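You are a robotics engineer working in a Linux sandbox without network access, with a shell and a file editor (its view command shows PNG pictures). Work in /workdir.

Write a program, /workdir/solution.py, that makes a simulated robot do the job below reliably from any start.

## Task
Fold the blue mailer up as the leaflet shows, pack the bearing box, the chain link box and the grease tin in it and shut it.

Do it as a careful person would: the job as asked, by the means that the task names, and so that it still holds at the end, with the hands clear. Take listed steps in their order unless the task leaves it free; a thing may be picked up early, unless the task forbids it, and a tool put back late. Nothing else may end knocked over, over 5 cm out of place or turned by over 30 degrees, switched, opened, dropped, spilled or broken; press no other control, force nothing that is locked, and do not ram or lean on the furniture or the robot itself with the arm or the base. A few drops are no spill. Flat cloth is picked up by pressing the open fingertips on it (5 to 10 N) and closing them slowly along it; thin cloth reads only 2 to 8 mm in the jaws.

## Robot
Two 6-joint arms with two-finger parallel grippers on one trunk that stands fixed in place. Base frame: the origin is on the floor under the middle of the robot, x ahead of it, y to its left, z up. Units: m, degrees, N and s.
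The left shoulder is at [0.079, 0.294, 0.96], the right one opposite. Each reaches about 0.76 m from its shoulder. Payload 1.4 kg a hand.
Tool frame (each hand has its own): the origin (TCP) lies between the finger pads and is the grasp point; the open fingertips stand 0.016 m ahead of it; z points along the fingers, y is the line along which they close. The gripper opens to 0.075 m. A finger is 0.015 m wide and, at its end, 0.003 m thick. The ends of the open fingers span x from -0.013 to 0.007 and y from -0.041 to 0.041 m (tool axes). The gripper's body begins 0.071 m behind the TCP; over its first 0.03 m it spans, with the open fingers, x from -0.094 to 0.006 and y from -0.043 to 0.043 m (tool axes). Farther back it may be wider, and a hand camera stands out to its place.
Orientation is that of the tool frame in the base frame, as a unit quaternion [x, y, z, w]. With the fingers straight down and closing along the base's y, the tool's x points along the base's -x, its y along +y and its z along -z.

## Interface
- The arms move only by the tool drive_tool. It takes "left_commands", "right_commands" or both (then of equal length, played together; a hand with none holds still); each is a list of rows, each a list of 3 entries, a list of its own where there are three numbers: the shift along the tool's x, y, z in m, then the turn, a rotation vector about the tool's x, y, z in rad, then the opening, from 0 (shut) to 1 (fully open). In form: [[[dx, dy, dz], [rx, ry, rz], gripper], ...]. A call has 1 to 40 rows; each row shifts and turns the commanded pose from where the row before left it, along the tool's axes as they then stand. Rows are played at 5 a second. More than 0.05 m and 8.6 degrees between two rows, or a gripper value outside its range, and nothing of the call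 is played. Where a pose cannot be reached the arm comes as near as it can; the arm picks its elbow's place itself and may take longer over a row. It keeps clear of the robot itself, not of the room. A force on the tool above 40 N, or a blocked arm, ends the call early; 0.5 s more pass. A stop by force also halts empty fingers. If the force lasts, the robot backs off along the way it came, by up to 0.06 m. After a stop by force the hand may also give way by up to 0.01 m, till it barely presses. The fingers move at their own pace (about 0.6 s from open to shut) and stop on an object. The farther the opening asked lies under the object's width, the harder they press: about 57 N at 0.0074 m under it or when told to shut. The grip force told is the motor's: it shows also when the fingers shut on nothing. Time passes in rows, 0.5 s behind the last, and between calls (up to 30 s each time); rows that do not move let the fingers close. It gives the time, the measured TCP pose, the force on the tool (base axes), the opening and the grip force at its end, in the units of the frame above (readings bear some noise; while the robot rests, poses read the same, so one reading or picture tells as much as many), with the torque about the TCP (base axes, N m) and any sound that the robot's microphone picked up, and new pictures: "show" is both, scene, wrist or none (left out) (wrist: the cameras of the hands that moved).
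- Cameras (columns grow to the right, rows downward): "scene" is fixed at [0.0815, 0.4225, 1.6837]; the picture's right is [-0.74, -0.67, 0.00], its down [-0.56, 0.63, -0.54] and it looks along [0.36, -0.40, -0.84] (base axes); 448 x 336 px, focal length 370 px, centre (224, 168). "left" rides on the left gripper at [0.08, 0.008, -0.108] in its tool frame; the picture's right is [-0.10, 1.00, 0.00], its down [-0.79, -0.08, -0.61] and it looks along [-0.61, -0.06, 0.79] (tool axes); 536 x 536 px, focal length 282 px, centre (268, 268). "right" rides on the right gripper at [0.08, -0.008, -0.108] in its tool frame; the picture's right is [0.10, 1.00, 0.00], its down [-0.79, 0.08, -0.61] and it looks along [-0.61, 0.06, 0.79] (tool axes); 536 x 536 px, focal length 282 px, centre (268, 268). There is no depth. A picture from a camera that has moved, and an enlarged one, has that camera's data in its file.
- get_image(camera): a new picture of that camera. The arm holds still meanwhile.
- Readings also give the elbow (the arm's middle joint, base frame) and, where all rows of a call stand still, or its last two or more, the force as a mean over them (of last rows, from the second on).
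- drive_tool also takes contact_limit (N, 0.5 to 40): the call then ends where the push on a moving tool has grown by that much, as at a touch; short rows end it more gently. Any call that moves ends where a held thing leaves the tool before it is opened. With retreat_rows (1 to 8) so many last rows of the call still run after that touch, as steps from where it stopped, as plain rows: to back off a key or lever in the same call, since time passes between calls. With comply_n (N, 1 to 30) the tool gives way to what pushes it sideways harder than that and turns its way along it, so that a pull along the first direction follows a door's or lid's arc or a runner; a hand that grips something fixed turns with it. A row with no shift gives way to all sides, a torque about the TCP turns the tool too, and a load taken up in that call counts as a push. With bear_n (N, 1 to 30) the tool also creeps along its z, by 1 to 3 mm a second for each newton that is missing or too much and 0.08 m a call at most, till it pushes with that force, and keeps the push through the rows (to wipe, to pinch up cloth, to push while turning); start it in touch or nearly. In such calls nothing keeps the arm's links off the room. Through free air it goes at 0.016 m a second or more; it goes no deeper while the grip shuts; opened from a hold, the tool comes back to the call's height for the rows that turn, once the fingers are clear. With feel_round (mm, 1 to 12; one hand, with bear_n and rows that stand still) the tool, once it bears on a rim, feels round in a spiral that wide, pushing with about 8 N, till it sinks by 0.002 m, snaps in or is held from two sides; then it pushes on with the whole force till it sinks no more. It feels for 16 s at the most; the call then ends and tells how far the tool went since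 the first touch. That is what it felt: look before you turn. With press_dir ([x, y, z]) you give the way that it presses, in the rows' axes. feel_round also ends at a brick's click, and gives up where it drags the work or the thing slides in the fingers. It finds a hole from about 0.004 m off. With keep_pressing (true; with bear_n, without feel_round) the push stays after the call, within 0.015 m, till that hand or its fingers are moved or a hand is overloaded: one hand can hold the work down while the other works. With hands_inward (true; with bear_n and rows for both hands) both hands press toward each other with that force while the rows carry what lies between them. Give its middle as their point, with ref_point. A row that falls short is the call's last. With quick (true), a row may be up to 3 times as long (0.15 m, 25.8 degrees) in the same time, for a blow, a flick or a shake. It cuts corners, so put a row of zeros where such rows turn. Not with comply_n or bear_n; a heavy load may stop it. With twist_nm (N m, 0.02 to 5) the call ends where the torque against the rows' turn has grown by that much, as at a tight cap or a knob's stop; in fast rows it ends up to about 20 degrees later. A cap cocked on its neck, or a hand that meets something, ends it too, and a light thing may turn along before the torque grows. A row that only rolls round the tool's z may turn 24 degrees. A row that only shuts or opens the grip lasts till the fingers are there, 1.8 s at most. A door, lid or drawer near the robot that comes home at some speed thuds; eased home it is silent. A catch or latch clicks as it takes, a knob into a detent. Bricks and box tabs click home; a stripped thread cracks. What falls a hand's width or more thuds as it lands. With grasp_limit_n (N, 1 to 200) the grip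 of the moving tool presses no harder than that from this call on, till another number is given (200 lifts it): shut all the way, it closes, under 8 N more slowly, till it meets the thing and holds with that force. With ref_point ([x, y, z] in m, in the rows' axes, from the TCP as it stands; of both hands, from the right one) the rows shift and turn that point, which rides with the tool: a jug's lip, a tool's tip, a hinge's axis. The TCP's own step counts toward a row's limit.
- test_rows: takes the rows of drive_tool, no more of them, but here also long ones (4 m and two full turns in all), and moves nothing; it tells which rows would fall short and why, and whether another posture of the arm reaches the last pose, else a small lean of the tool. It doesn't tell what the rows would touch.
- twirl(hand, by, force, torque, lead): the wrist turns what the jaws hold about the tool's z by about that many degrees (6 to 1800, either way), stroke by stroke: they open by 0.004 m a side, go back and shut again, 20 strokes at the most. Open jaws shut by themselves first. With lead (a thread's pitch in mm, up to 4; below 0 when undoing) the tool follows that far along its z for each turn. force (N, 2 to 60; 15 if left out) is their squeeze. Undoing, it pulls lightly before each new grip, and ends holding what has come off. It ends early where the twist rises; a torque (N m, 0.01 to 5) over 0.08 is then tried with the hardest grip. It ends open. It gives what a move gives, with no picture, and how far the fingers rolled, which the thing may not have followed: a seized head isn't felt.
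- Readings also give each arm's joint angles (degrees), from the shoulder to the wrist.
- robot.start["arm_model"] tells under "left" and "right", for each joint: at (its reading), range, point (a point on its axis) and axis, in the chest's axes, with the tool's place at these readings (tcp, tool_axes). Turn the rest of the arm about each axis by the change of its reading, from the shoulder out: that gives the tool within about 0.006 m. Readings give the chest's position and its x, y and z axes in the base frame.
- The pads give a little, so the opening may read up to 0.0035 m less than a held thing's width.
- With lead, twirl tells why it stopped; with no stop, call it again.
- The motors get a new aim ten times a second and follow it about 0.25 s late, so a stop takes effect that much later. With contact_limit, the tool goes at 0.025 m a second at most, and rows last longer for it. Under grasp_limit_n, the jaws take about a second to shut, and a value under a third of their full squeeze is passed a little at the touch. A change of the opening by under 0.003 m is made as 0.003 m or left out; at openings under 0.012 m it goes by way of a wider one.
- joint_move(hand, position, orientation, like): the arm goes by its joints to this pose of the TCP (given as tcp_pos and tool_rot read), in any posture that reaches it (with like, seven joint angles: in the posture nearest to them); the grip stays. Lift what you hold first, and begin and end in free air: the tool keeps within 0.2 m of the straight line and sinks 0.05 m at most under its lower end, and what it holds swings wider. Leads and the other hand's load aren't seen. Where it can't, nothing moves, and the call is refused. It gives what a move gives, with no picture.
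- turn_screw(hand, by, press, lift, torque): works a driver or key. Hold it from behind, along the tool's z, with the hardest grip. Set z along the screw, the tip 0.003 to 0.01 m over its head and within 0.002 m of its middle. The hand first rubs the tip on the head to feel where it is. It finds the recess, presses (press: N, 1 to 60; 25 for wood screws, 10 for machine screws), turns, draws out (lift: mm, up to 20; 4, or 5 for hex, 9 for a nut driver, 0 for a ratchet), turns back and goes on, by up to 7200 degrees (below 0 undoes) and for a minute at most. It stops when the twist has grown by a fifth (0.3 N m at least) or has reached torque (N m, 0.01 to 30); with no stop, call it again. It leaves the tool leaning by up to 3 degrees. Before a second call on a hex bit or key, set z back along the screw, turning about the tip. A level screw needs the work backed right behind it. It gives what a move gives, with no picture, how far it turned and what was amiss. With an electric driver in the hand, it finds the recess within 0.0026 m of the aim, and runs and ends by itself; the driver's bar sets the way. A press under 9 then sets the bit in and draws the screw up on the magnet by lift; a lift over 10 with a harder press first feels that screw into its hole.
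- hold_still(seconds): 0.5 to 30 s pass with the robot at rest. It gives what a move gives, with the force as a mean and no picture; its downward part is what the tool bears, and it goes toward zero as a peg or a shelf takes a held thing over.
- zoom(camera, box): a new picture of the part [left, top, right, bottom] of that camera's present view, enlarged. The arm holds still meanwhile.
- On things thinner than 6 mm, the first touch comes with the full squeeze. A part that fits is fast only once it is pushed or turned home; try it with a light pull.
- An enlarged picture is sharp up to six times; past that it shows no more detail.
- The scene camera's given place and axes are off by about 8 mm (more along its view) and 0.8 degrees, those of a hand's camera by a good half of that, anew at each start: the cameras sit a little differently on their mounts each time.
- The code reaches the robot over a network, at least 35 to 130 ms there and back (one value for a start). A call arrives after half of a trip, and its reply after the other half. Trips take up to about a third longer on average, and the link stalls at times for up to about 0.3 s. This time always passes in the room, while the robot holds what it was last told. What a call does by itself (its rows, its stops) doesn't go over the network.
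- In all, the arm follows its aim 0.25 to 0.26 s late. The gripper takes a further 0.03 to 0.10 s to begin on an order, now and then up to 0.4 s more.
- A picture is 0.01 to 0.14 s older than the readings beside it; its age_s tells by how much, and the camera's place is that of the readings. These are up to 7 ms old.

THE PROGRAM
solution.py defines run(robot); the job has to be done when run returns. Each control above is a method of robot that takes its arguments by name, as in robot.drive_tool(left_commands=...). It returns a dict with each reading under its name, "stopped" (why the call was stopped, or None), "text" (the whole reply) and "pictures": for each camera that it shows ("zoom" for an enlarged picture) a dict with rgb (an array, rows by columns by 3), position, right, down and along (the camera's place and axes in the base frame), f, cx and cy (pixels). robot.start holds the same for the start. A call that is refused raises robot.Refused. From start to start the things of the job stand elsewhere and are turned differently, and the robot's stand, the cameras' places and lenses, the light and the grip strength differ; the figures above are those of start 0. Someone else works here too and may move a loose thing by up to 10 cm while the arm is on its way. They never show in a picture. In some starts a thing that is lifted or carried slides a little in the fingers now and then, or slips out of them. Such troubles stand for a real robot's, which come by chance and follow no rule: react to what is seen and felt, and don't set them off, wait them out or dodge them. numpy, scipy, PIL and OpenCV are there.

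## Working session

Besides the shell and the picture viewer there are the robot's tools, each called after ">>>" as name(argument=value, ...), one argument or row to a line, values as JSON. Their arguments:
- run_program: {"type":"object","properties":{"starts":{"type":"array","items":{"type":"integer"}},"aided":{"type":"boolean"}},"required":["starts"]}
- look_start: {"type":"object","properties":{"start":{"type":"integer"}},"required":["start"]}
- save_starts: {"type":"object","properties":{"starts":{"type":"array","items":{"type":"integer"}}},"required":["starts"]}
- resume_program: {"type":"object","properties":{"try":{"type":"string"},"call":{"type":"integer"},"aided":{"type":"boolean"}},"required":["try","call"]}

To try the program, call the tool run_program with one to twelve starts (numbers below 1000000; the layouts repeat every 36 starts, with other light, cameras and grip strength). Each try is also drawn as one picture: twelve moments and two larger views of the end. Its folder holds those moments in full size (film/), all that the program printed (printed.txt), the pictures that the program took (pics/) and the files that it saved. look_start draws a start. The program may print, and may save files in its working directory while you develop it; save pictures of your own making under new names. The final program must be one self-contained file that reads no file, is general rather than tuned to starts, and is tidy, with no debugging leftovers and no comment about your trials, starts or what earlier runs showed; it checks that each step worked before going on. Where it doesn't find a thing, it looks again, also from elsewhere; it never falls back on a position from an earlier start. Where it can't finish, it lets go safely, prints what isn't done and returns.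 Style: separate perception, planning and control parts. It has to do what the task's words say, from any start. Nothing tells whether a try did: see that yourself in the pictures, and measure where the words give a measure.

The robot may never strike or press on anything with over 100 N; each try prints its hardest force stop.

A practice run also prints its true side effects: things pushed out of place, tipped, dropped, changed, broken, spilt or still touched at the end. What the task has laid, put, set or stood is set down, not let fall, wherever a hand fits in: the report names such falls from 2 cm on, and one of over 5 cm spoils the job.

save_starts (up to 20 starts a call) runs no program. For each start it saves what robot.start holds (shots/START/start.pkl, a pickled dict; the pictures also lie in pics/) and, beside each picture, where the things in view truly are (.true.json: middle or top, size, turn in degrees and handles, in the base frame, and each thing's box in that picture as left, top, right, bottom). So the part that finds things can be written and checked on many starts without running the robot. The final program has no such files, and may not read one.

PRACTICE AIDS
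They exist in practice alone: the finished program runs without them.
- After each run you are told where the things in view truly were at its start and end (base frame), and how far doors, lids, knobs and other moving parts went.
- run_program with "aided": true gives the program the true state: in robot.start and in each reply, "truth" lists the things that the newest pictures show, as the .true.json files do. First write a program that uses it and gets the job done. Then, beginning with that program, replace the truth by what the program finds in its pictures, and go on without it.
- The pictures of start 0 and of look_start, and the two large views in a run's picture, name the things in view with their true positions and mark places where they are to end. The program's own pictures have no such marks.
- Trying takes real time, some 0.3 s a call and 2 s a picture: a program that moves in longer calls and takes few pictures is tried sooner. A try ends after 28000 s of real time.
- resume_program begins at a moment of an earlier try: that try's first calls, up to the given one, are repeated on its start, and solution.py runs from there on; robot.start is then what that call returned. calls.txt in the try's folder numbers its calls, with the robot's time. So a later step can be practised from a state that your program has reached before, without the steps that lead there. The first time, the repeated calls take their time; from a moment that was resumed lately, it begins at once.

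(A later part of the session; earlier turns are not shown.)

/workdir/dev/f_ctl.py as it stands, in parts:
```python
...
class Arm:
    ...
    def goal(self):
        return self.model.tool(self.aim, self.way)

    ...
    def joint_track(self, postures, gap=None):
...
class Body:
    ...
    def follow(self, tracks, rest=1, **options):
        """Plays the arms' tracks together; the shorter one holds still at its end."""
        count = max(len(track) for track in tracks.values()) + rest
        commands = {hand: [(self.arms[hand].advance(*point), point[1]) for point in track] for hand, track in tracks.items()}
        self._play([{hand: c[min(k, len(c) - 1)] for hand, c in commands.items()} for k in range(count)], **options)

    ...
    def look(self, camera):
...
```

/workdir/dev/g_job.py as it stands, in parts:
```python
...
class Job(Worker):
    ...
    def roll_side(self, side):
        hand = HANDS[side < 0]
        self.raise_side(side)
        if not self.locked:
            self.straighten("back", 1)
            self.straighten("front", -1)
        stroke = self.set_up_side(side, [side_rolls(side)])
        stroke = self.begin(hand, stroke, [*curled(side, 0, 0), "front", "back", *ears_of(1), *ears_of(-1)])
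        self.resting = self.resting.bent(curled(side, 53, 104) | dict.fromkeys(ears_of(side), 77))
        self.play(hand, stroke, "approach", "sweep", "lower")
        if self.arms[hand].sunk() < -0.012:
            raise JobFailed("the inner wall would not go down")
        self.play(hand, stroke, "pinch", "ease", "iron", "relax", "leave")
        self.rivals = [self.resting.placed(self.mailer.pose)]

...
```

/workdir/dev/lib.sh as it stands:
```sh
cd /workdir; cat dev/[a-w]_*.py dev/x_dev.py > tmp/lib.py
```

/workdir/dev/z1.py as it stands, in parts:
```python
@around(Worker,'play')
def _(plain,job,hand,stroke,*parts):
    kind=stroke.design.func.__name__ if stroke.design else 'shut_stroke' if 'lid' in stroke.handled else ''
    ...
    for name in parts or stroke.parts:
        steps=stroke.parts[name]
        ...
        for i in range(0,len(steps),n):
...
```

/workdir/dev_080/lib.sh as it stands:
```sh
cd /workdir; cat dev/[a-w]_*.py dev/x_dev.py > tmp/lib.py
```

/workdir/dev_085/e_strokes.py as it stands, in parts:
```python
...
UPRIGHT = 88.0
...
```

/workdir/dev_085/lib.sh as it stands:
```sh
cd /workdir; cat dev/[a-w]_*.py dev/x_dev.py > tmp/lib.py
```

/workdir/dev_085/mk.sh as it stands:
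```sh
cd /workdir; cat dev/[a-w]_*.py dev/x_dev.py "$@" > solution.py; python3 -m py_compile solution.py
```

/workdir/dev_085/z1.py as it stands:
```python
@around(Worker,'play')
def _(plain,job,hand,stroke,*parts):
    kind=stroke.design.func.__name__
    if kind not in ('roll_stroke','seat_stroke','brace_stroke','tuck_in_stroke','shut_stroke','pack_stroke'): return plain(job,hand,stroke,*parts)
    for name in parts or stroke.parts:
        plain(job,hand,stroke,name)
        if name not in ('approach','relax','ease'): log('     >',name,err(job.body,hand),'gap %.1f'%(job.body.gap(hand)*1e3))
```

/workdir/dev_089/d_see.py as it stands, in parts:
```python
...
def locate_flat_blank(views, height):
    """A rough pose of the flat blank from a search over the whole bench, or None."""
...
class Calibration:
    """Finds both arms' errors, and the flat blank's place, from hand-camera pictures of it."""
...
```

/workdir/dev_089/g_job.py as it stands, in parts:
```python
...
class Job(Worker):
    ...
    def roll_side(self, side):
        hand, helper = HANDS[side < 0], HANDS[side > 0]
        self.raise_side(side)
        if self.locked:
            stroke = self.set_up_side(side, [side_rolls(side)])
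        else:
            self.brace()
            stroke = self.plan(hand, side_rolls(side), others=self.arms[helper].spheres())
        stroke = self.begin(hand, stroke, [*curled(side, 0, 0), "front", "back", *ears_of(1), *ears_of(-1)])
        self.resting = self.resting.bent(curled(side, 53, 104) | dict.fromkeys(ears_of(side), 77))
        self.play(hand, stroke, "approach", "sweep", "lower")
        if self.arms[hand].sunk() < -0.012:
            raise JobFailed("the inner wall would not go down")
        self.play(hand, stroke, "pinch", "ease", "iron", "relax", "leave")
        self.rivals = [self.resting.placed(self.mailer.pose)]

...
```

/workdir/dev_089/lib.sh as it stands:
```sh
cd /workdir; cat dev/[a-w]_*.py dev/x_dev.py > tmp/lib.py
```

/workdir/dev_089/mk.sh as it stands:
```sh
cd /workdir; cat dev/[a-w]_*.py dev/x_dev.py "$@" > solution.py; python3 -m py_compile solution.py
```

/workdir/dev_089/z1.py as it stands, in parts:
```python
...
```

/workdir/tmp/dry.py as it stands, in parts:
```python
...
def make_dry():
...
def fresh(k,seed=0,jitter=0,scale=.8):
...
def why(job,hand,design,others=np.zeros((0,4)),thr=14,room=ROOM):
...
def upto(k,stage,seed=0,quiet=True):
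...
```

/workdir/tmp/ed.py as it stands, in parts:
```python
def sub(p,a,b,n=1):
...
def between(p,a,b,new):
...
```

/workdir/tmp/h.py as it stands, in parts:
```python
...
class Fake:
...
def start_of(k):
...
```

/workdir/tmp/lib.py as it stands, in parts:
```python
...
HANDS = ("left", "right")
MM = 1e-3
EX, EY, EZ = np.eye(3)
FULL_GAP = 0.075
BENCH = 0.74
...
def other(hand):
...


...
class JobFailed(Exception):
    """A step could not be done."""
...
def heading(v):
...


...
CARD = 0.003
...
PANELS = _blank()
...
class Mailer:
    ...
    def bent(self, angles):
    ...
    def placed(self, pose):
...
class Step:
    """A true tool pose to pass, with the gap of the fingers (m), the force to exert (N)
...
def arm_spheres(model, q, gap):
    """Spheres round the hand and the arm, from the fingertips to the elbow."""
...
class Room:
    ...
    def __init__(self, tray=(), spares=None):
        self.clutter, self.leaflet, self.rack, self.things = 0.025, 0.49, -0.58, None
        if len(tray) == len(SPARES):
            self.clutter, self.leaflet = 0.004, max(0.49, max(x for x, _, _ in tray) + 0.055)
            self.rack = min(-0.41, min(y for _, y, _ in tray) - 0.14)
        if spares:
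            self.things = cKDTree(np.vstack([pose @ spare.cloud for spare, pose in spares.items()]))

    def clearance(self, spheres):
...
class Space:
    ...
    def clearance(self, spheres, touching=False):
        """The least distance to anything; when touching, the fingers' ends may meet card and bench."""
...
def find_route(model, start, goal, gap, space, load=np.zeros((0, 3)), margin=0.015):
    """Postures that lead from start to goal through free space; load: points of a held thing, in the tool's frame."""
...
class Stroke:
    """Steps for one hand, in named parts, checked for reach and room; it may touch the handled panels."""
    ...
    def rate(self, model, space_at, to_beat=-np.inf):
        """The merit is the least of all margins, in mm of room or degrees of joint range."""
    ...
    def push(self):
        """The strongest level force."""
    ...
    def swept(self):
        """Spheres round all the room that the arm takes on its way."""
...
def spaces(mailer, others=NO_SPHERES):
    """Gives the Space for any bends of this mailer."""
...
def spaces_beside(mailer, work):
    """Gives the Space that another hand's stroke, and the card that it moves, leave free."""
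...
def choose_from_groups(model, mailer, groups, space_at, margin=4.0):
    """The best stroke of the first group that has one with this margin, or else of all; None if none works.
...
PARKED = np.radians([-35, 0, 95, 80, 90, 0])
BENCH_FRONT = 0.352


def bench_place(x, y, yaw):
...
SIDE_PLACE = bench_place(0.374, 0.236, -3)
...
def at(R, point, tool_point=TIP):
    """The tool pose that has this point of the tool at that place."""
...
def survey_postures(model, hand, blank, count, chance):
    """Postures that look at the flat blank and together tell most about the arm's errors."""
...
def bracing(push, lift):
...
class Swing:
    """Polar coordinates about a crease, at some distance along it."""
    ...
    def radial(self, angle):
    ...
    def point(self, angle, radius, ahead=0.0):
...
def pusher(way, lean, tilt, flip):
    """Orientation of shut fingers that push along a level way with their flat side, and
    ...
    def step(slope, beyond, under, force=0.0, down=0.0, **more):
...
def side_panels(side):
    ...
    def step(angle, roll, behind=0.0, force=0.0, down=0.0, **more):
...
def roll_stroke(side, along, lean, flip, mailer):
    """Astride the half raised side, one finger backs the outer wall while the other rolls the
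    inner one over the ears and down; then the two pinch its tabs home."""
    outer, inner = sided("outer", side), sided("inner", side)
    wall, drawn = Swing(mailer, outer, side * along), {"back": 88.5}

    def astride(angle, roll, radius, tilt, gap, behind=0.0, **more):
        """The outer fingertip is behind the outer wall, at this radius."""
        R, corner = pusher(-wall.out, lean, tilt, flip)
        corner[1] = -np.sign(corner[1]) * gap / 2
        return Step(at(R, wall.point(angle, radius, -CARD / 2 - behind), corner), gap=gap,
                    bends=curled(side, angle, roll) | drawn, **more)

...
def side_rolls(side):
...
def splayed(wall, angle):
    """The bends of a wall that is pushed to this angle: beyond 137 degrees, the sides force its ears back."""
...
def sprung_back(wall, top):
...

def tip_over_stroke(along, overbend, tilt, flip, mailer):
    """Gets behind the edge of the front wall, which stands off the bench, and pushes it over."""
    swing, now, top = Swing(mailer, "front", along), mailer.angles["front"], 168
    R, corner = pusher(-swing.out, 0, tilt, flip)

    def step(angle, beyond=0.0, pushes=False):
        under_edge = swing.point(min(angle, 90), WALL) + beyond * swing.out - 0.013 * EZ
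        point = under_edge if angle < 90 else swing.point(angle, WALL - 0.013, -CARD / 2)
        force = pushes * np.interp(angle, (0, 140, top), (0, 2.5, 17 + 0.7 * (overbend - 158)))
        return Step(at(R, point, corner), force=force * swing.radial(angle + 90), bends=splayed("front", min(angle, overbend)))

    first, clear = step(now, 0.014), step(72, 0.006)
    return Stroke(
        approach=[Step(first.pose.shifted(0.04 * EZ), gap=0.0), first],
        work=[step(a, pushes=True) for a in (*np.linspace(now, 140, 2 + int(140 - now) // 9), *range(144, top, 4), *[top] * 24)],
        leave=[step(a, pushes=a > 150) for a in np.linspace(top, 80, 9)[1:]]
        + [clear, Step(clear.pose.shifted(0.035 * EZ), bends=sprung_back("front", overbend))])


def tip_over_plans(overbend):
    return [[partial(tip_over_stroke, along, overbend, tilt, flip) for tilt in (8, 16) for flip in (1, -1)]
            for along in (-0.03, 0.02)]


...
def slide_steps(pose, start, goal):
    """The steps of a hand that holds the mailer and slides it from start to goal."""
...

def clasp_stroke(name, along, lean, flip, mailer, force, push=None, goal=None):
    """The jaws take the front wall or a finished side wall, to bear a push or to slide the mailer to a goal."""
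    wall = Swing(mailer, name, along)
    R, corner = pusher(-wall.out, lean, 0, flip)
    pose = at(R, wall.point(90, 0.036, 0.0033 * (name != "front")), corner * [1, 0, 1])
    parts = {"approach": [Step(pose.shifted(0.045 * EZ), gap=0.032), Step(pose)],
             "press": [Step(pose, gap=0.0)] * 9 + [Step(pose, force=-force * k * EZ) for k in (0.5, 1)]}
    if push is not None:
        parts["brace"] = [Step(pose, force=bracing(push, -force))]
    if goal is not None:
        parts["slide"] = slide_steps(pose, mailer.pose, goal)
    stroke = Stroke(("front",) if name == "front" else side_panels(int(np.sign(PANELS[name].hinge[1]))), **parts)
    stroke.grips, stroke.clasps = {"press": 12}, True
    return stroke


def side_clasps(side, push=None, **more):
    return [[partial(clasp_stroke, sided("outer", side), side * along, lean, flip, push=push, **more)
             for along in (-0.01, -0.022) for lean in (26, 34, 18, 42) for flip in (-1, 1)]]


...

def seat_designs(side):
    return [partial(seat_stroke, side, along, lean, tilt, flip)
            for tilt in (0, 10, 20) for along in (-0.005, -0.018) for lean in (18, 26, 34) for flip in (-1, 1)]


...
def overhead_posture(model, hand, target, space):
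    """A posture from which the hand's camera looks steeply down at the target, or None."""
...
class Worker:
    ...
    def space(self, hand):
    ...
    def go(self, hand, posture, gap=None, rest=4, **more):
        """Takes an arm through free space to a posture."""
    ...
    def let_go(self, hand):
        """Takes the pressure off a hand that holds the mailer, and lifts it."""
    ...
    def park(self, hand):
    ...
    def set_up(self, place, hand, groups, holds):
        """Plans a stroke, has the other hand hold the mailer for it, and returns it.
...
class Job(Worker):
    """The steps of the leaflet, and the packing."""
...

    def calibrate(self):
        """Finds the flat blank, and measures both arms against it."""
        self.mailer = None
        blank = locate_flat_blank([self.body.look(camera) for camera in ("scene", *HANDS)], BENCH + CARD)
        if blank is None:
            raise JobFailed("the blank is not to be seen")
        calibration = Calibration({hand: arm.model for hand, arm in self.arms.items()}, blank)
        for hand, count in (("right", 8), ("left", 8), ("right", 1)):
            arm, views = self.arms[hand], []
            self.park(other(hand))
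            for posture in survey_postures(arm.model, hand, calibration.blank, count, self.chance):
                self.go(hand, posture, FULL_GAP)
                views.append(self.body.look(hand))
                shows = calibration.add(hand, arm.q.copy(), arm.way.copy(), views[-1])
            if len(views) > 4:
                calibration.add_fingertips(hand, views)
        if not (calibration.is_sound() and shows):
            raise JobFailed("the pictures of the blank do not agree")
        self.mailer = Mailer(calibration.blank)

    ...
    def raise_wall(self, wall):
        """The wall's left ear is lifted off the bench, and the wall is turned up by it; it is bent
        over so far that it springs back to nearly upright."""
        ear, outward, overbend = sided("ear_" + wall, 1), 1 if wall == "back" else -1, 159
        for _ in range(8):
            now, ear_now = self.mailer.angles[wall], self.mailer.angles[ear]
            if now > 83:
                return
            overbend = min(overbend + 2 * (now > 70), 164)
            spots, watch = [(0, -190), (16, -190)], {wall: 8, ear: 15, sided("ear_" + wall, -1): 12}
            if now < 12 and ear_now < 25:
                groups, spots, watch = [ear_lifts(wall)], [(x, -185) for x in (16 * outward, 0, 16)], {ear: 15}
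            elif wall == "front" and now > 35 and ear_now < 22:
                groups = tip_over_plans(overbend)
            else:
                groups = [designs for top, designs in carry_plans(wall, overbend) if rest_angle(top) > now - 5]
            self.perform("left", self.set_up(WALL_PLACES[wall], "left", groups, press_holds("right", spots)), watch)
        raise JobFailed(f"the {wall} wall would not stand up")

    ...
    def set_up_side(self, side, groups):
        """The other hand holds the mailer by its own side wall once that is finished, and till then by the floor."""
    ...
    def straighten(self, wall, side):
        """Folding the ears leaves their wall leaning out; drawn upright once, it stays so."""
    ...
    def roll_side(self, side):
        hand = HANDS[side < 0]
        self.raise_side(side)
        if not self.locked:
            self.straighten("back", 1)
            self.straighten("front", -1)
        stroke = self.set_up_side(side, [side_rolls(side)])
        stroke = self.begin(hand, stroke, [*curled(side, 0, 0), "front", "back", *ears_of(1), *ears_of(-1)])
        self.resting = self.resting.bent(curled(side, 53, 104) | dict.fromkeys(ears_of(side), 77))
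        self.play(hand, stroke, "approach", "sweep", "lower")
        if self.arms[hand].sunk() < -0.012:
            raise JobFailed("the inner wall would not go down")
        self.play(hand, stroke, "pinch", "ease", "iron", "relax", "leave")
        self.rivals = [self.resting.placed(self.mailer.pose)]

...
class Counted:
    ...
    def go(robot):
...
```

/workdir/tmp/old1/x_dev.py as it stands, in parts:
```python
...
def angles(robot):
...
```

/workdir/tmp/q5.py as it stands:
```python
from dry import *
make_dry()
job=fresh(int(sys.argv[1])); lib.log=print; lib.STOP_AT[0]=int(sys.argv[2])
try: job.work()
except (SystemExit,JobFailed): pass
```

View /workdir/tmp/m.png

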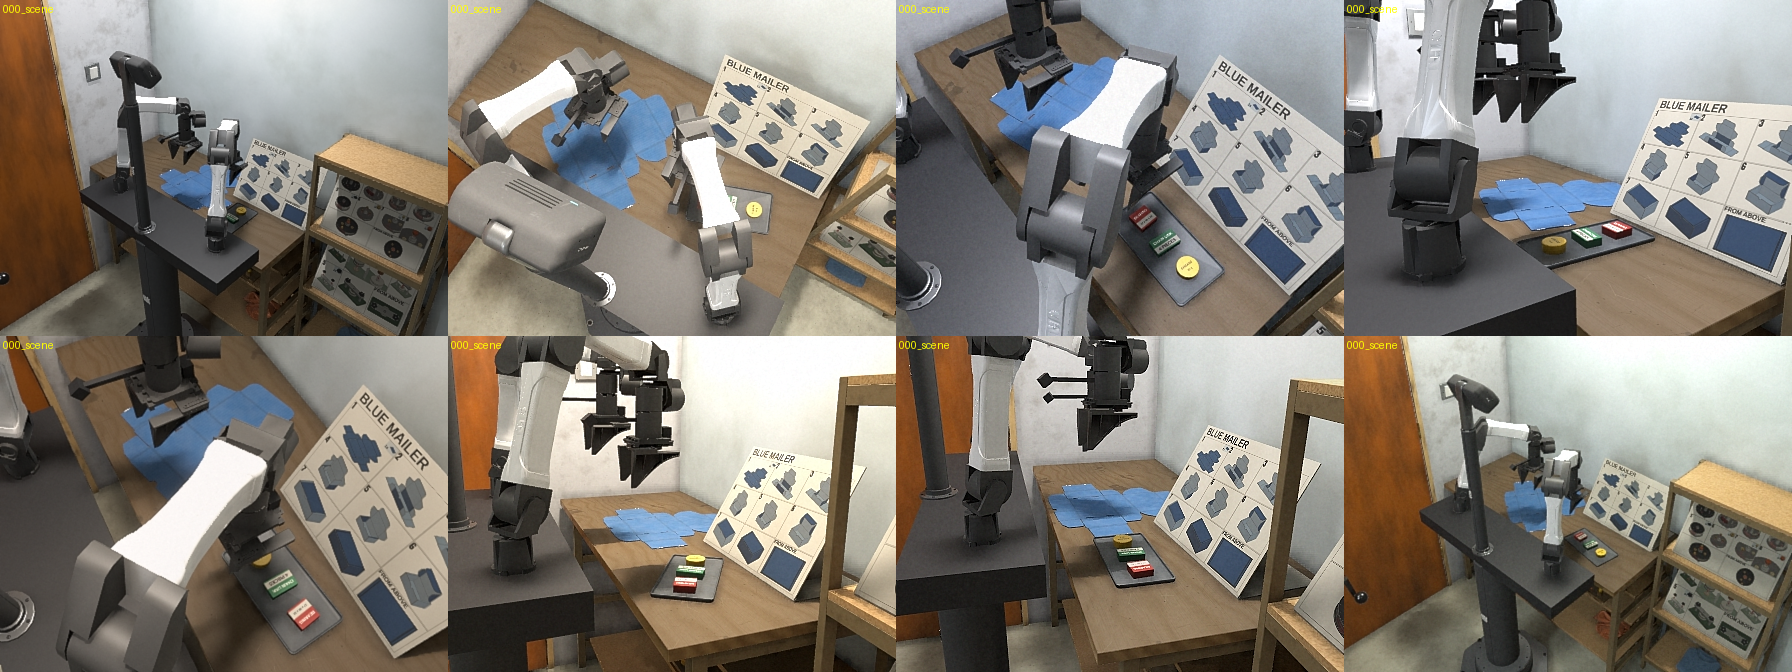

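```bash
cd /workdir && cat dev/e_tpack.py dev/e_ulid.py; cat tmp/ed.py; grep -n PARKED dev/*.py tmp/dry.py tmp/h.py
```

```text
PACK_PLACES = [bench_place(*place) for place in ((0.37, 0.12, 0), (0.37, 0.15, 0), (0.345, 0.15, 0), (0.39, 0.13, 15),
                                                 (0.33, 0.17, -10), (0.35, 0.17, 20), (0.35, 0.185, 0))]
LOOKOUTS = [(0.41, -0.22), (0.36, -0.1), (0.4, -0.34), (0.5, -0.2), (0.3, -0.25), (0.3, 0.05)]


def overhead_posture(model, hand, target, space):
    """A posture from which the hand's camera looks steeply down at the target, or None."""
    for slant, lean, swing, height in product((20, 30), (0, 15), (0, -30, 30, -60, 60), (0.29, 0.25)):
        R = leaning(hand, target, lean, swing)
        sight = turn(EZ, heading(target - SHOULDERS[hand]) + swing) @ turn(EY, -slant) @ -EZ
        q = find_posture(model, at(R, target - height * sight, model.mount.p))
        if q is not None and joint_margin(model, q) > 5:
            if space.clearance(arm_spheres(model, q, FULL_GAP)) > 0.025:
                return q
    return None


def pack_stroke(spare, pose, quarter, lean, cant, yaw, mailer):
    """Takes a spare by two of its sides, and sets it down in its slot in the mailer.

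    quarter: how the hand is turned on the spare; yaw: how it is turned in the mailer."""
    grip = at(turn(EZ, quarter) @ turn(EX, -cant) @ turn(EY, -lean) @ DOWN, [0, 0, 0.0135], np.array([-0.002, 0, 0.008]))
    width = spare.width(quarter)
    taken, laid = pose @ grip, mailer.pose @ Pose(spare.slot, turn(EZ, yaw - quarter)) @ grip
    wide, loose = min(width + 0.022, FULL_GAP), width + 0.007
    stroke = Stroke(
        approach=[Step(taken.shifted(0.07 * EZ), gap=wide), Step(taken.shifted(0.028 * EZ))],
        grasp=[Step(taken, speed=0.025)] + [Step(taken, gap=width - 0.01)] * 14,
        lift=[Step(taken.shifted(0.01 * EZ), speed=0.02), Step(taken.shifted(0.1 * EZ))],
        carry=[Step(laid.shifted(0.1 * EZ))],
        lower=[Step(laid.shifted(0.07 * EZ)), Step(laid.shifted(0.035 * EZ)), Step(laid.shifted(0.01 * EZ))],
        lay=[Step(laid, speed=0.012), Step(laid, force=-1.5 * EZ)],
        leave=[Step(laid, gap=loose)] * 6 + [Step(laid.shifted(0.03 * EZ)), Step(laid.shifted(0.09 * EZ))])
    stroke.grips, stroke.width, stroke.load = dict.fromkeys(stroke.parts, 10), width, grip.inverse() @ spare.cloud[::5]
    return stroke


def pack_designs(spare, pose):
    """The middle spare is set down first, so only there have the fingers room on both its sides."""
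    quarters = (0, 180, 90, 270) if spare.faces else range(0, 360, 30)
    ways = [(quarter, 4, 83) for quarter in quarters] if spare.slot[1] else [(0, 0, 0), (180, 0, 0)]
    leans = {-1: (17, 22, 12), 0: (31, 27, 23), 1: (24, 20, 28)}[np.sign(spare.slot[1])]
    return [partial(pack_stroke, spare, pose, quarter, lean, cant, yaw) for lean in leans for quarter, cant, yaw in ways]


LID_PLACE, TUCK_PLACE = bench_place(0.398, 0.11, 0), bench_place(0.385, 0.12, -21)
TUCK_CREASE = PANELS["tuck"].hinge[0]


def through(points, pace):
    """Pairs of angles along straight lines through these points."""
    return [np.array(a) + k * np.subtract(b, a) for a, b in zip(points, points[1:])
            for k in np.linspace(0, 1, 2 + int(np.abs(np.subtract(b, a)).max() / pace))[1:]]


def tuck_bend_stroke(along, slant, flip, top, back, mailer):
    """Pinches the tuck flap from above and turns it over, while the lid leans back by so much."""
    now, lid = mailer.angles["tuck"], mailer.angles["lid"]
    grip = at(tool_axes(turn(EZ, -slant) @ -EX, flip * EY), [TUCK_CREASE + 0.024, along, -CARD / 2])

    def held(angle, **more):
        bends = {"tuck": angle, "lid": lid - back * np.clip((angle - 60) / (top - 60), 0, 1)}
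        return Step(mailer.bent(bends).panels["tuck"] @ grip, bends=bends, **more)

    start, last = held(now), held(rest_angle(top))
    out = Pose(-(0.016 + 0.033 / np.cos(np.radians(slant))) * EZ)
    return Stroke(
        handled=("tuck",),
        approach=[Step(start.pose @ out @ Pose(-0.01 * EZ), gap=0.03), Step(start.pose @ out)],
        grasp=[start] + [Step(start.pose, gap=0.0)] * 6,
        work=[held(angle) for angle in np.linspace(now, top, 12)[1:]] + [held(top)],
        back=[held(angle) for angle in np.linspace(top, last.bends["tuck"], 6)[1:]],
        release=[Step(last.pose, gap=0.03)] * 3,
        leave=[Step(last.pose @ out, bends=last.bends)])


def tuck_bend_designs():
    return [partial(tuck_bend_stroke, along, slant, flip, top, back)
            for top, back in ((120, 22), (112, 28)) for slant in (36, 44, 28)
            for along in (0.0, -0.02, 0.02) for flip in (-1, 1)]


def astride_lid(mailer, opening, angle, lean, tilt, flip):
    """The bends for this opening and angle of the tuck flap, and for jaws astride the crease
    between the two: their orientation, their lower corner, and the way from the near finger to the far one."""
    R, corner = pusher(mailer.pose.R[:, 0], lean, tilt, flip)
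    bends = {"lid": 180 - mailer.angles["back"] - opening, "tuck": angle}
    return bends, R, corner * [1, 0, 1], R[:, 1] * np.sign(corner[1])


def tuck_in_stroke(along, lean, flip, mailer):
    """The near fingertip, on the tuck flap, lowers the lid and pushes the flap in over the
    front wall; the far one, on the lid, then sends it down behind that wall."""
    def step(opening, angle, radius, tilt, down=0.0, behind=0.0, **more):
        bends, R, corner, across = astride_lid(mailer, opening, angle, lean, tilt, flip)
        shape = mailer.bent(bends)
        lid, point = shape.panels["lid"], shape.panels["tuck"] @ [TUCK_CREASE + radius, along, -CARD - behind]
        depth = (point - lid @ [TUCK_CREASE, along, -CARD]) @ lid.R[:, 2]
        gap = np.clip(depth / max(-across @ lid.R[:, 2], 0.1), 0.02, 0.068)
        levers = [np.cross(axis, point - hinge) for hinge, axis in map(shape.crease, bends)]
        force = np.linalg.pinv(levers) @ [spring_moment(name, bends[name], mailer.angles[name]) for name in bends]
        return Step(at(R, point + across * gap / 2, corner), gap=gap, bends=bends,
                    force=force * (behind == 0) - down * EZ, **more)

    now, opening = mailer.angles["tuck"], mailer.opening()
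    bent, start = max(now + 14, 76), step(opening, now, 0.038, 0, behind=0.012)
    lowered, over, inside = (42, bent, 0.038, 0, 0), (37, 119, 0.03, 26, 0), (17, 110, 0.022, 28, 3)
    return Stroke(
        handled=("lid", "tuck"),
        approach=[Step(start.pose.shifted(0.015 * EZ), gap=start.gap), start],
        work=[step(opening, now, 0.038, 0)]
        + [step(*angles, 0.038, 0) for angles in through([(opening, now), (max(opening - 8, 42), bent), (42, bent)], 8)]
        + [step(*state, speed=0.02) for state in through([lowered, (39, 100, 0.034, 14, 0), over], 6)],
        insert=[step(*state, speed=0.02) for state in through([over, inside], 5)])


def shut_stroke(along, lean, flip, mailer):
    """The far fingertip presses the lid home, while the near one goes down outside the front wall."""
    def step(opening, tilt, force, behind=0.0, **more):
        bends, R, corner, across = astride_lid(mailer, opening, 90 + opening / 2, lean, tilt, flip)
        lid = mailer.bent(bends).panels["lid"]
        return Step(at(R, lid @ [0.202, along, -CARD - behind] - across * 0.028, corner),
                    gap=0.056, bends=bends, force=force * lid.R[:, 2], **more)

    opening = np.clip(mailer.opening(), 0, 20)
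    return Stroke(
        handled=("lid", "tuck"),
        approach=[step(opening, 20, 0, 0.04), step(opening, 20, 0, 0.01)],
        work=[step(opening, 20, 3, speed=0.02)] + [step(opening * k, 14, 4, speed=0.02) for k in (0.65, 0.3, 0)]
        + [step(0, 14, force) for force in (7, 10, 13, 14, 14)],
        leave=[step(0, 14, force, behind) for force, behind in ((7, 0), (0, 0), (0, 0.01), (0, 0.1))])


def lid_designs(stroke):
    return [partial(stroke, along, lean, flip) for along in (-0.01, -0.03, 0.01) for lean in (40, 32, 46) for flip in (-1, 1)]


def steady_stroke(side, along, lean, tilt, flip, mailer, force, push):
    """The shut fingertips press on the top of a side wall, outside the lid's way."""
    wall = Swing(mailer, sided("outer", side), side * along)
    R, corner = pusher(-wall.out, lean, tilt, flip)
    top = at(R, wall.point(90, 0.0635, 0.0025), corner * [1, 0, 1])
    return Stroke(
        handled=side_panels(side),
        approach=[Step(top @ Pose(-0.04 * EZ), gap=0.0), Step(top.shifted(0.008 * EZ))],
        press=[Step(top, speed=0.015)] + [Step(top, force=-force * k * EZ) for k in (0.25, 0.5, 0.75, 1)],
        brace=[Step(top, force=bracing(push, -force))])


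def steady_holds(push):
    return [[partial(steady_stroke, 1, along, lean, tilt, flip, force=16, push=push)
             for along in (0.0, 0.015, -0.015) for tilt in (26, 32) for lean in (0, 12, 24) for flip in (-1, 1)]]


def sub(p,a,b,n=1):
    p='/workdir/dev/'+p+'.py'; s=open(p).read(); assert s.count(a)>=1,(p,a); open(p,'w').write(s.replace(a,b) if n==0 else s.replace(a,b,n))
def between(p,a,b,new):
    p='/workdir/dev/'+p+'.py'; s=open(p).read(); i=s.index(a); j=s.index(b,i) if b else len(s); open(p,'w').write(s[:i]+new+s[j:])
dev/e_strokes.py:7:PARKED = np.radians([-35, 0, 95, 80, 90, 0])
dev/g_job.py:51:        if not np.allclose(self.arms[hand].aim, PARKED):
dev/g_job.py:52:            self.go(hand, PARKED, rest=1)
tmp/dry.py:31:    for a in job.arms.values(): a.model.errors=ArmModel.PRIOR+REAL*np.clip(rng.normal(size=30),-2,2); a.aim=a.q=a.command=PARKED.copy()
```

```bash
cd /workdir && cp -r dev dev_093 && cat > tmp/e1.py <<'E'
from ed import *
sub('e_strokes','PARKED = np.radians([-35, 0, 95, 80, 90, 0])','PARKED = {"left": np.radians([-35, 0, 95, 80, 90, 0]), "right": np.radians([0, 0, 95, 80, 90, 0])}')
sub('g_job','''aim, PARKED):
            self.go(hand, PARKED, rest=1)''','''aim, PARKED[hand]):
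            self.go(hand, PARKED[hand], rest=1)''')
sub('e_plan','0.025, 0.49, -0.58, None','0.025, 0.49, -0.41, None')
sub('e_plan','self.rack = min(-0.41, min(y for _, y, _ in tray) - 0.14)','self.rack = min(self.rack, min(y for _, y, _ in tray) - 0.14)')
between('e_strokes','def clasp_stroke','def side_clasps','''def clasp_stroke(name, along, lean, flip, mailer, force, push=None, goal=None):
    """The jaws take the front wall or a finished side wall and keep it upright,
    to bear a push or to slide the mailer to a goal."""
    wall, (upright, ahead) = Swing(mailer, name, along), (UPRIGHT, 0) if name == "front" else (90, 0.0033)
    R, corner = pusher(-wall.out, lean, 90 - upright, flip)
    above, astride, pose = (at(R, wall.point(angle, radius, ahead), corner * [1, 0, 1]) for angle, radius in (
        (mailer.angles[name], 0.081), (mailer.angles[name], 0.04), (upright, 0.036)))
    parts = {"approach": [Step(above, gap=0.032), Step(astride)],
             "press": [Step(pose, gap=0.0, bends={name: upright})] * 9 + [Step(pose, force=-force * k * EZ) for k in (0.5, 1)]}
    if push is not None:
        parts["brace"] = [Step(pose, force=bracing(push, -force))]
    if goal is not None:
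        parts["slide"] = slide_steps(pose, mailer.pose, goal)
    stroke = Stroke(("front",) if name == "front" else side_panels(int(np.sign(PANELS[name].hinge[1]))), **parts)
    stroke.grips, stroke.clasps = {"press": 25 if name == "front" else 12}, True
    return stroke


''')
sub('e_strokes','BENCH_FRONT = 0.352\n','BENCH_FRONT = 0.352\nUPRIGHT = 87.5          # of the front and the back wall: past 91 degrees they are in the inner walls\' way\n')
sub('e_strokes','{"back": 88.5}','{"back": 88.5, "front": UPRIGHT}')
sub('g_job','''        if not self.locked:
            self.straighten("back", 1)
            self.straighten("front", -1)
        stroke = self.set_up_side(side, [side_rolls(side)])
''','''        if self.locked:
            stroke = self.set_up_side(side, [side_rolls(side)])
        else:
            self.straighten("back", -side)
            self.let_go(other(hand))
            stroke = self.set_up(SIDE_PLACE, hand, [side_rolls(side)], partial(front_clasps, -side, force=14))
''')
E
cd tmp && python3 e1.py && sed -i 's/PARKED.copy()/PARKED[a.hand].copy()/' dry.py && cd .. && sh dev/lib.sh && cd tmp && rm -rf st && (time python3 q5.py 31 11 | sed -n '/STAGE s09/,$p' | cut -c1-120) 2>&1 | tail -40
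```

```text
plan L clasp front 0.05 -35 1 m2 
plan R roll -1 -0.022 16 -1 m4 
plan L clasp front 0.035 -35 -1 m1 
drag [0.389 0.221] 4 press right [-0.008 -0.04  0  ] (40, -50, 0) m15 press left [-0.008 0.04  0  ] (40, -50, 45) m4
plan R roll -1 -0.018 23 -1 m13 
plan L clasp front 0.05 -35 1 m2 
plan R roll -1 -0.014 26 -1 m11 
plan L NONE clasp_stroke 
plan R roll -1 -0.014 30 -1 m12 
plan L NONE clasp_stroke 
plan R roll -1 -0.018 20 -1 m7 
plan L clasp front 0.05 -35 1 m2 
plan R roll -1 -0.01 32 -1 m8 
plan L NONE clasp_stroke 
plan R roll -1 -0.018 23 -1 m14 
plan L NONE clasp_stroke 
plan R roll -1 -0.018 26 -1 m14 
plan L clasp front 0.05 -35 1 m1 
plan R roll -1 -0.014 26 -1 m4 
plan L NONE clasp_stroke 
plan R roll -1 -0.01 38 -1 m11 
plan L clasp front 0.05 -35 1 m0 
plan R NONE roll_stroke 
plan R roll -1 -0.018 26 -1 m12 
plan L NONE clasp_stroke 
plan R roll -1 -0.014 26 -1 m9 
plan L clasp front 0.05 -35 1 m1 
plan R NONE roll_stroke 
plan R roll -1 -0.018 23 -1 m12 
plan L clasp front 0.05 -35 1 m2 
plan R roll -1 -0.022 16 -1 m4 
plan L clasp front 0.035 -35 -1 m1 
STAGE s10 roll in the left side wall #173 t604
plan L roll 1 -0.018 23 -1 m14 
plan R clasp outer_right 0.01 26 -1 m14 
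STAGE s11 pack the spares #187 t655

real	2m51.587s
user	2m48.700s
sys	0m2.709s
```

```bash
cd /workdir/tmp && cat > r2.py <<'E'
from dry import *
make_dry()
job=upto(31,9)
job.mailer=job.mailer.bent({'back':87,'front':80})
print(job.mailer.pose.p,heading(job.mailer.pose.R[:,0]))
work=choose_from_groups(job.arms['right'].model,job.mailer,[side_rolls(-1)],spaces(job.mailer))
print(work.push())
for along in (.02,.035,.05,.065):
  for lean in (-10,5,20,35,45):
    for flip in (-1,1):
        why(job,'left',partial(clasp_stroke,'front',along,-lean,flip,force=14,push=work.push()),work.swept(),thr=8)
E
python3 r2.py | cut -c1-200
```

```text
[0.3758 0.2334 0.743 ] -1.9104632329503306
plan R roll -1 -0.018 26 -1 m13 
[ 0.0847  2.5405 -2.1329]
clasp front 0.02 10 -1 | approach0:arm[88,0,-116]=-58 approach1:arm[88,0,-116]=-54 press0:arm[88,0,-116]=-53
clasp front 0.02 10 1 | approach0:armlink0=-110 approach1:armlink1=-105 press0:armlink1=-101
clasp front 0.02 -5 -1 | approach0:arm[88,0,-116]=-52 approach1:arm[88,0,-116]=-55 press0:arm[88,0,-116]=-61
clasp front 0.02 -5 1 | approach0:armlink0=-83 approach1:armlink0=-99 press0:armlink0=-95
clasp front 0.02 -20 -1 | approach0:arm[88,0,-116]=-42 approach1:arm[88,0,-116]=-41 press0:arm[88,0,-116]=-44
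clasp front 0.02 -20 1 | approach0:arm[-77,28,-88]=-60 approach1:armlink0=-46 press0:armlink0=-45
clasp front 0.02 -35 -1 | approach0:arm[88,0,-116]=-15 approach1:ear_front_left[-46,-10,-50]=3 approach1:arm[88,0,-116]=-16 press0:ear_front_left[-46,-10,-50]=1 press0:arm[88,0,-116]=-18
clasp front 0.02 -35 1 | approach0:arm[-77,28,-88]=-31 approach1:arm[-77,28,-88]=-15 press0:arm[-77,28,-88]=-14
clasp front 0.02 -45 -1 | approach1:inner_leftlink0=-12 press0:inner_leftlink0=-16 press0:arm[88,0,-116]=8
clasp front 0.02 -45 1 | approach0:arm[-77,28,-88]=-9 approach1:inner_left[88,0,-116]=2 approach1:arm[-77,28,-88]=5 press0:inner_left[88,0,-116]=-3 press0:arm[-68,10,-50]=5
clasp front 0.035 10 -1 | approach0:arm[88,0,-116]=-56 approach1:arm[88,0,-116]=-55 press0:arm[88,0,-116]=-61
clasp front 0.035 10 1 | approach0:armlink0=-109 approach1:armlink0=-107 press0:armlink1=-107
clasp front 0.035 -5 -1 | approach0:arm[88,0,-116]=-44 approach1:arm[88,0,-116]=-52 press0:arm[88,0,-116]=-57
clasp front 0.035 -5 1 | approach0:armlink0=-69 approach1:armlink0=-83 press0:armlink0=-81
clasp front 0.035 -20 -1 | approach0:arm[88,0,-116]=-35 approach1:arm[88,0,-116]=-34 press0:ear_front_left[-43,-7,-33]=7
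clasp front 0.035 -20 1 | approach0:arm[-77,28,-88]=-48 approach1:arm[-77,28,-88]=-32 press0:arm[-77,28,-88]=-30
clasp front 0.035 -35 -1 | approach0:arm[88,0,-116]=-2 approach1:ear_front_left[-43,-7,-33]=2 approach1:arm[88,0,-116]=-3 press0:ear_front_left[-43,-7,-33]=1 press0:arm[88,0,-116]=-5
clasp front 0.035 -35 1 | approach0:arm[-77,28,-88]=-17 approach1:arm[-77,28,-88]=-3 press0:inner_left[88,0,-116]=4 press0:arm[-77,28,-88]=-1
clasp front 0.035 -45 -1 | approach1:inner_left[-77,-28,-88]=-11 press0:inner_left[-77,-28,-88]=-12
clasp front 0.035 -45 1 | approach0:j5=5 approach0:arm[-68,10,-50]=6 approach1:inner_left[88,0,-116]=4 approach1:j5=6 press0:inner_left[88,0,-116]=1
clasp front 0.05 10 -1 | approach0:arm[88,0,-116]=-47 approach1:arm[88,0,-116]=-56 press0:arm[88,0,-116]=-60
clasp front 0.05 10 1 | approach0:armlink0=-100 approach1:armlink0=-101 press0:armlink1=-97
clasp front 0.05 -5 -1 | approach0:arm[88,0,-116]=-44 approach1:arm[88,0,-116]=-45 press0:arm[88,0,-116]=-48
clasp front 0.05 -5 1 | approach0:armlink0=-56 approach1:armlink0=-66 press0:armlink0=-64
clasp front 0.05 -20 -1 | approach0:arm[88,0,-116]=-25 approach1:ear_front_left[-31,-5,-19]=5 approach1:arm[88,0,-116]=-24 press0:ear_front_left[-31,-5,-19]=4
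clasp front 0.05 -20 1 | approach0:arm[-77,28,-88]=-34 approach1:arm[-77,28,-88]=-18 press0:arm[-77,28,-88]=-17
clasp front 0.05 -35 -1 | approach1:inner_left[-77,-28,-88]=-2 press0:inner_left[-77,-28,-88]=-5
clasp front 0.05 -35 1 | approach0:arm[-77,28,-88]=-2 press0:inner_left[88,0,-116]=2
clasp front 0.05 -45 -1 | approach0:inner_left[-77,-28,-88]=7 approach1:inner_left[-77,-28,-88]=-6 press0:inner_left[-77,-28,-88]=-4
clasp front 0.05 -45 1 | approach0:IK[-18, 15, 130, 50, 47, -117] approach1:IK[-18, 23, 131, 41, 47, -117] press0:IK[-17, 24, 130, 40, 47, -116]
clasp front 0.065 10 -1 | approach0:arm[88,0,-116]=-43 approach1:arm[88,0,-116]=-49 press0:arm[88,0,-116]=-52
clasp front 0.065 10 1 | approach0:armlink0=-86 approach1:armlink0=-89 press0:armlink0=-85
clasp front 0.065 -5 -1 | approach0:arm[88,0,-116]=-39 approach1:arm[88,0,-116]=-34 press0:arm[88,0,-116]=-37
clasp front 0.065 -5 1 | approach0:armlink0=-41 approach1:armlink0=-49 press0:armlink0=-48
clasp front 0.065 -20 -1 | approach0:arm[88,0,-116]=-13 approach1:ear_front_left[-23,-5,-19]=6 approach1:arm[88,0,-116]=-12 press0:ear_front_left[-23,-5,-19]=4 press1:ear_front_left[-23,-5,-19]=5
clasp front 0.065 -20 1 | approach0:arm[-77,28,-88]=-20 approach1:arm[-77,28,-88]=-3 press0:arm[-77,28,-88]=-2
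clasp front 0.065 -35 -1 | approach1:inner_left[-77,-28,-88]=-12
clasp front 0.065 -35 1 | approach0:j5=7 approach1:j5=8
clasp front 0.065 -45 -1 | approach0:inner_left[-77,-28,-88]=1 approach1:inner_left[-44,0,-122]=1 press0:inner_left[-44,0,-122]=-5
clasp front 0.065 -45 1 | approach0:IK[-21, 16, 128, 53, 48, -121] approach1:IK[-21, 24, 129, 44, 48, -121] press0:IK[-20, 25, 128, 43, 47, -120]
```

```bash
cd /workdir/tmp && cat > r3.py <<'E'
from dry import *
make_dry()
ks=[int(a) for a in sys.argv[1:]]
tab={}
for k in ks:
  job=upto(k,9); lib.log=lambda *a:None
  for place in (SIDE_PLACE,bench_place(.382,.232,0),bench_place(.374,.236,4)):
    m=job.mailer.bent({'back':87,'front':82}).placed(place)
    work=choose_from_groups(job.arms['right'].model,m,[side_rolls(-1)],spaces(m))
    sp=spaces_beside(m,work)
    for along in (.058,.065,.072):
      for lean in (26,30,34,38):
        for flip in (1,):
            s=clasp_stroke('front',along,-lean,flip,m,force=14,push=work.push()); s.rate(job.arms['left'].model,sp)
            tab.setdefault((along,lean,flip),[]).append(max(s.merit,-9))
for k,v in tab.items(): print(k,np.round(v).astype(int))
E
(python3 r3.py 31 5 > a.txt &  python3 r3.py 12 20 > b.txt; wait); paste a.txt b.txt
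```

```text
(0.058, 26, 1) [-9 -9 -9 -9 -9 -8]	(0.058, 26, 1) [-9 -9 -7 -9 -9 -9]
(0.058, 30, 1) [-6 -4 -3 -4 -2  0]	(0.058, 30, 1) [-3 -1  2 -6 -3 -1]
(0.058, 34, 1) [3 5 6 5 6 6]	(0.058, 34, 1) [6 6 6 3 6 6]
(0.058, 38, 1) [4 5 5 5 5 5]	(0.058, 38, 1) [5 5 5 5 5 5]
(0.065, 26, 1) [-8 -6 -5 -6 -4 -2]	(0.065, 26, 1) [-5 -3  0 -8 -5 -3]
(0.065, 30, 1) [1 2 4 3 5 7]	(0.065, 30, 1) [4 6 8 1 4 6]
(0.065, 34, 1) [ 6 10 10  8 10 10]	(0.065, 34, 1) [ 8 10 10  9 10 10]
(0.065, 38, 1) [-9  8  9  4  9  9]	(0.065, 38, 1) [4 9 9 5 9 9]
(0.072, 26, 1) [-1  0  2  1  3  5]	(0.072, 26, 1) [ 2  4  6 -1  2  4]
(0.072, 30, 1) [8 9 9 9 9 9]	(0.072, 30, 1) [9 9 9 8 9 9]
(0.072, 34, 1) [4 7 7 6 7 7]	(0.072, 34, 1) [6 7 7 7 7 7]
(0.072, 38, 1) [-9  6  6 -9  6  6]	(0.072, 38, 1) [-9  6  6 -9  6  6]
```

```bash
cd /workdir && cat > tmp/e2.py <<'E'
from ed import *
sub('e_strokes','def seat_designs(side):','''def corner_clasps(side, push):
    """Holds of the front wall, so near its end that the other hand has room to roll the far side wall."""
    return [[partial(clasp_stroke, "front", side * along * MM, -side * lean, side, force=14, push=push)
             for along, lean in ((65, 34), (68, 32), (72, 30), (65, 38), (72, 34), (60, 36))]]


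def seat_designs(side):''')
sub('g_job','partial(front_clasps, -side, force=14))','partial(corner_clasps, -side))')
between('e_strokes','def tip_over_stroke','    def step(angle, beyond','''def tip_over_stroke(along, force, tilt, flip, mailer):
    """Gets behind the edge of the front wall, which stands off the bench, and pushes it over with this force."""
    swing, now, top, reached = Swing(mailer, "front", along), mailer.angles["front"], 168, 152
    R, corner = pusher(-swing.out, 0, tilt, flip)

''')
sub('e_strokes','''        force = pushes * np.interp(angle, (0, 140, top), (0, 2.5, 17 + 0.7 * (overbend - 158)))
        return Step(at(R, point, corner), force=force * swing.radial(angle + 90), bends=splayed("front", min(angle, overbend)))''','''        push = pushes * np.interp(angle, (0, 140, top), (0, 2.5, force))
        return Step(at(R, point, corner), force=push * swing.radial(angle + 90), bends=splayed("front", min(angle, reached)))''')
sub('e_strokes','*[top] * 24)]','*[top] * 16)]')
sub('e_strokes','sprung_back("front", overbend))','sprung_back("front", reached))')
sub('e_strokes','''def tip_over_plans(overbend):
    return [[partial(tip_over_stroke, along, overbend, tilt, flip)''','''def tip_over_plans(force):
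    return [[partial(tip_over_stroke, along, force, tilt, flip)''')
sub('g_job','''            if now > 83:
                return
            overbend''','''            if now > {"back": 83, "front": 76}[wall]:
                return
            overbend''')
sub('g_job','tip_over_plans(overbend)','tip_over_plans(14 + 1.5 * (overbend - 159))')
E
cd tmp && python3 e2.py && cd .. && sh dev/lib.sh && cd tmp && rm -rf st && cat > r4.py <<'E'
from dry import *
make_dry()
import io
for k in map(int,sys.argv[1:]):
    job=fresh(k); out=[]; lib.log=lambda *a:out.append(' '.join(map(str,a))); t=time.time()
    try: job.work(); [job.park(h) for h in HANDS]; res='ok'
    except (SystemExit,JobFailed) as e: res='FAIL '+str(e)
    open(f'dry{k}.txt','w').write('\n'.join(out))
    print(k,res,'%.0fs'%(time.time()-t),'calls',job.body.robot.n,'moves',sum(o.startswith(('drag','slide')) for o in out),[o for o in out if 'clasp front 0.0' in o and o.startswith('plan L')][:2],flush=True)
E
(python3 r4.py 30 33 > a.txt &  python3 r4.py 34 15 > b.txt; wait); cat a.txt b.txt
```

```text
30 ok 83s calls 261 moves 7 ['plan L clasp front 0.072 -30 1 m8 ', 'plan L clasp front 0.05 -35 1 m19 ']
33 ok 82s calls 253 moves 7 ['plan L clasp front 0.072 -30 1 m6 ', 'plan L clasp front 0.05 -35 1 m19 ']
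34 ok 90s calls 261 moves 7 ['plan L clasp front 0.072 -30 1 m8 ', 'plan L clasp front 0.05 -35 1 m19 ']
15 ok 91s calls 261 moves 7 ['plan L clasp front 0.068 -32 1 m9 ', 'plan L clasp front 0.05 -35 1 m19 ']
```

```bash
cd /workdir/tmp && cat > r5.py <<'E'
from dry import *
make_dry(); lib.log=lambda *a:None
for k in range(36):
    st,T=start_of(k); job=Job(Fake(st)); m=T['blue mailer']; b=bench_place(m['centre'][0],m['centre'][1],m['yaw']+90); o=[]
    try:
        for h in HANDS:
            a=job.arms[h]; sp=job.space(h); o.append('%.0f'%(1e3*sp.clearance(arm_spheres(a.model,a.q,a.gap))))
        job.park('left'); a=job.arms['right']
        P=survey_postures(a.model,'right',b,8,job.chance); o.append(len(P))
        o.append(len(find_route(a.model,a.aim,P[0],FULL_GAP,job.space('right'))))
        job.go('right',P[-1]); job.park('right')
    except JobFailed as e: o.append(str(e))
    print(k,*o,end=' | ')
E
python3 r5.py; cd ..; sh dev/mk.sh dev/z1.py
```

```text
0 207 -46 8 4 | 1 198 122 8 1 | 2 234 -52 8 4 | 3 208 -35 8 4 | 4 155 79 8 1 | 5 138 111 8 1 | 6 254 -52 8 there is no free way for the arm | 7 207 -52 8 4 | 8 101 101 8 1 | 9 79 79 8 1 | 10 138 138 8 1 | 11 74 74 8 1 | 12 253 -52 8 there is no free way for the arm | 13 228 -52 8 there is no free way for the arm | 14 152 106 8 1 | 15 184 -0 8 4 | 16 198 -21 8 4 | 17 192 156 8 1 | 18 91 91 8 1 | 19 108 108 8 1 | 20 182 3 8 4 | 21 115 115 8 1 | 22 110 110 8 1 | 23 134 134 8 1 | 24 97 97 8 1 | 25 260 -52 8 there is no free way for the arm | 26 111 111 8 1 | 27 93 93 8 1 | 28 207 -42 8 4 | 29 184 184 8 1 | 30 52 52 8 1 | 31 114 114 8 1 | 32 191 -0 8 4 | 33 132 121 8 1 | 34 154 140 8 1 | 35 82 82 8 1 | 
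```

```bash
cd /workdir && cat > tmp/e3.py <<'E'
from ed import *
sub('e_strokes','np.radians([0, 0, 95, 80, 90, 0])','np.radians([0, 5, 90, 83, 90, 0])')
between('g_job','    def calibrate(self):','        calibration = Calibration(','''    def find_blank(self):
        """The flat blank's pose; if the first pictures do not show it, the hands look down on the bench."""
        views = [self.body.look(camera) for camera in ("scene", *HANDS)]
        for hand in (*HANDS, None):
            if blank := locate_flat_blank(views, BENCH + CARD):
                return blank
            if hand:
                self.park(other(hand))
                posture = overhead_posture(self.arms[hand].model, hand, SIDE_PLACE.p + 0.06 * EX, self.space(hand))
                if posture is not None:
                    self.go(hand, posture, FULL_GAP)
                views = [self.body.look(camera) for camera in ("scene", hand)]
        raise JobFailed("the blank is not to be seen")

    def calibrate(self):
        """Swings the right arm in from the rack, finds the flat blank, and measures both arms against it."""
        self.mailer, right = None, self.arms["right"]
        if right.aim[0] < 0:
            self.body.follow({"right": right.joint_track([np.r_[0, right.aim[1:]]])})
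        blank = self.find_blank()
''')
E
cd tmp && python3 e3.py && cd .. && sh dev/lib.sh && cd tmp && sed -i "s/        job.park('left'); a=job.arms\['right'\]/        a=job.arms['right']; a.aim[0]=max(0,a.aim[0]); job.park('left')/" r5.py && python3 r5.py; cd ..; grep -n "def locate_flat_blank" -A32 dev/d_see.py; sh dev/mk.sh dev/z1.py
```

```text
0 207 -46 8 1 | 1 198 122 8 1 | 2 234 -52 8 1 | 3 208 -35 8 1 | 4 155 79 8 1 | 5 138 111 8 1 | 6 254 -52 8 1 | 7 207 -52 8 1 | 8 101 101 8 1 | 9 79 79 8 1 | 10 138 138 8 1 | 11 74 74 8 1 | 12 253 -52 8 1 | 13 228 -52 8 1 | 14 152 106 8 1 | 15 184 -0 8 1 | 16 198 -21 8 1 | 17 192 156 8 1 | 18 91 91 8 1 | 19 108 108 8 1 | 20 182 3 8 1 | 21 115 115 8 1 | 22 110 110 8 1 | 23 134 134 8 1 | 24 97 97 8 1 | 25 260 -52 8 1 | 26 111 111 8 1 | 27 93 93 8 1 | 28 207 -42 8 1 | 29 184 184 8 1 | 30 52 52 8 1 | 31 114 114 8 1 | 32 191 -0 8 1 | 33 132 121 8 1 | 34 154 140 8 1 | 35 82 82 8 1 | 128:def locate_flat_blank(views, height):
129-    """A rough pose of the flat blank from a search over the whole bench, or None."""
130-    cell = 0.005
131-    xs, ys = np.arange(-0.1, 1.1, cell), np.arange(-0.6, 0.9, cell)
132-    grid = np.stack(np.meshgrid(xs, ys, [height], indexing="ij"), -1)[:, :, 0]
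133-    evidence = np.zeros(grid.shape[:2], "f4")
134-    for view in views:
135-        pixels = view.project(grid)
136-        seen = view.shows(pixels, 1)
137-        bench = (view.smooth[..., 0] > 1.12 * view.smooth[..., 2] + 2).astype("f4")
138-        evidence += seen * (sample(view.blue, pixels) - sample(bench, pixels))
139-    evidence = np.clip(evidence, -1, 1)
140-    half, best = 66, (0.0, None)
141-    for yaw in np.arange(-180, 180, 3.0):
142-        shape = np.zeros((2 * half + 1,) * 2, "u1")
143-        for panel in PANELS.values():
144-            corners = (panel.outline @ turn(EZ, yaw).T)[:, 1::-1] / cell + half
145-            cv2.fillPoly(shape, [np.round(corners * 16).astype("i4")], 1, shift=4)
146-        template = 2.0 * shape - cv2.dilate(shape, np.ones((9, 9), "u1"))
147-        score = cv2.matchTemplate(evidence, template.astype("f4"), cv2.TM_CCORR) / np.abs(template).sum()
148-        i, j = np.unravel_index(score.argmax(), score.shape)
149-        if score[i, j] > best[0]:
150-            best = score[i, j], Pose(grid[i + half, j + half], turn(EZ, yaw))
151-    return best[1] if best[0] > 0.3 else None
152-
153-
154-class EdgeSet:
155-    """The borders between blue and not blue that a view should show of the mailer."""
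156-
157-    def __init__(self, view, camera, mailer, names=PANELS):
158-        owners = np.array([name for name in names for _ in EDGES[name][0]])
159-        points = np.vstack([mailer.panels[name] @ EDGES[name][0] for name in names])
160-        along = np.vstack([EDGES[name][1] @ mailer.panels[name].R.T for name in names])
```

```bash
cd /workdir && sed -i 's/dict.fromkeys(ears_of(side), 77))/dict.fromkeys(ears_of(side), 87))/' dev/g_job.py && sh dev/mk.sh dev/z1.py && python3 -c "import ast;ast.parse(open('solution.py').read())"
```

```text
(no output)
```

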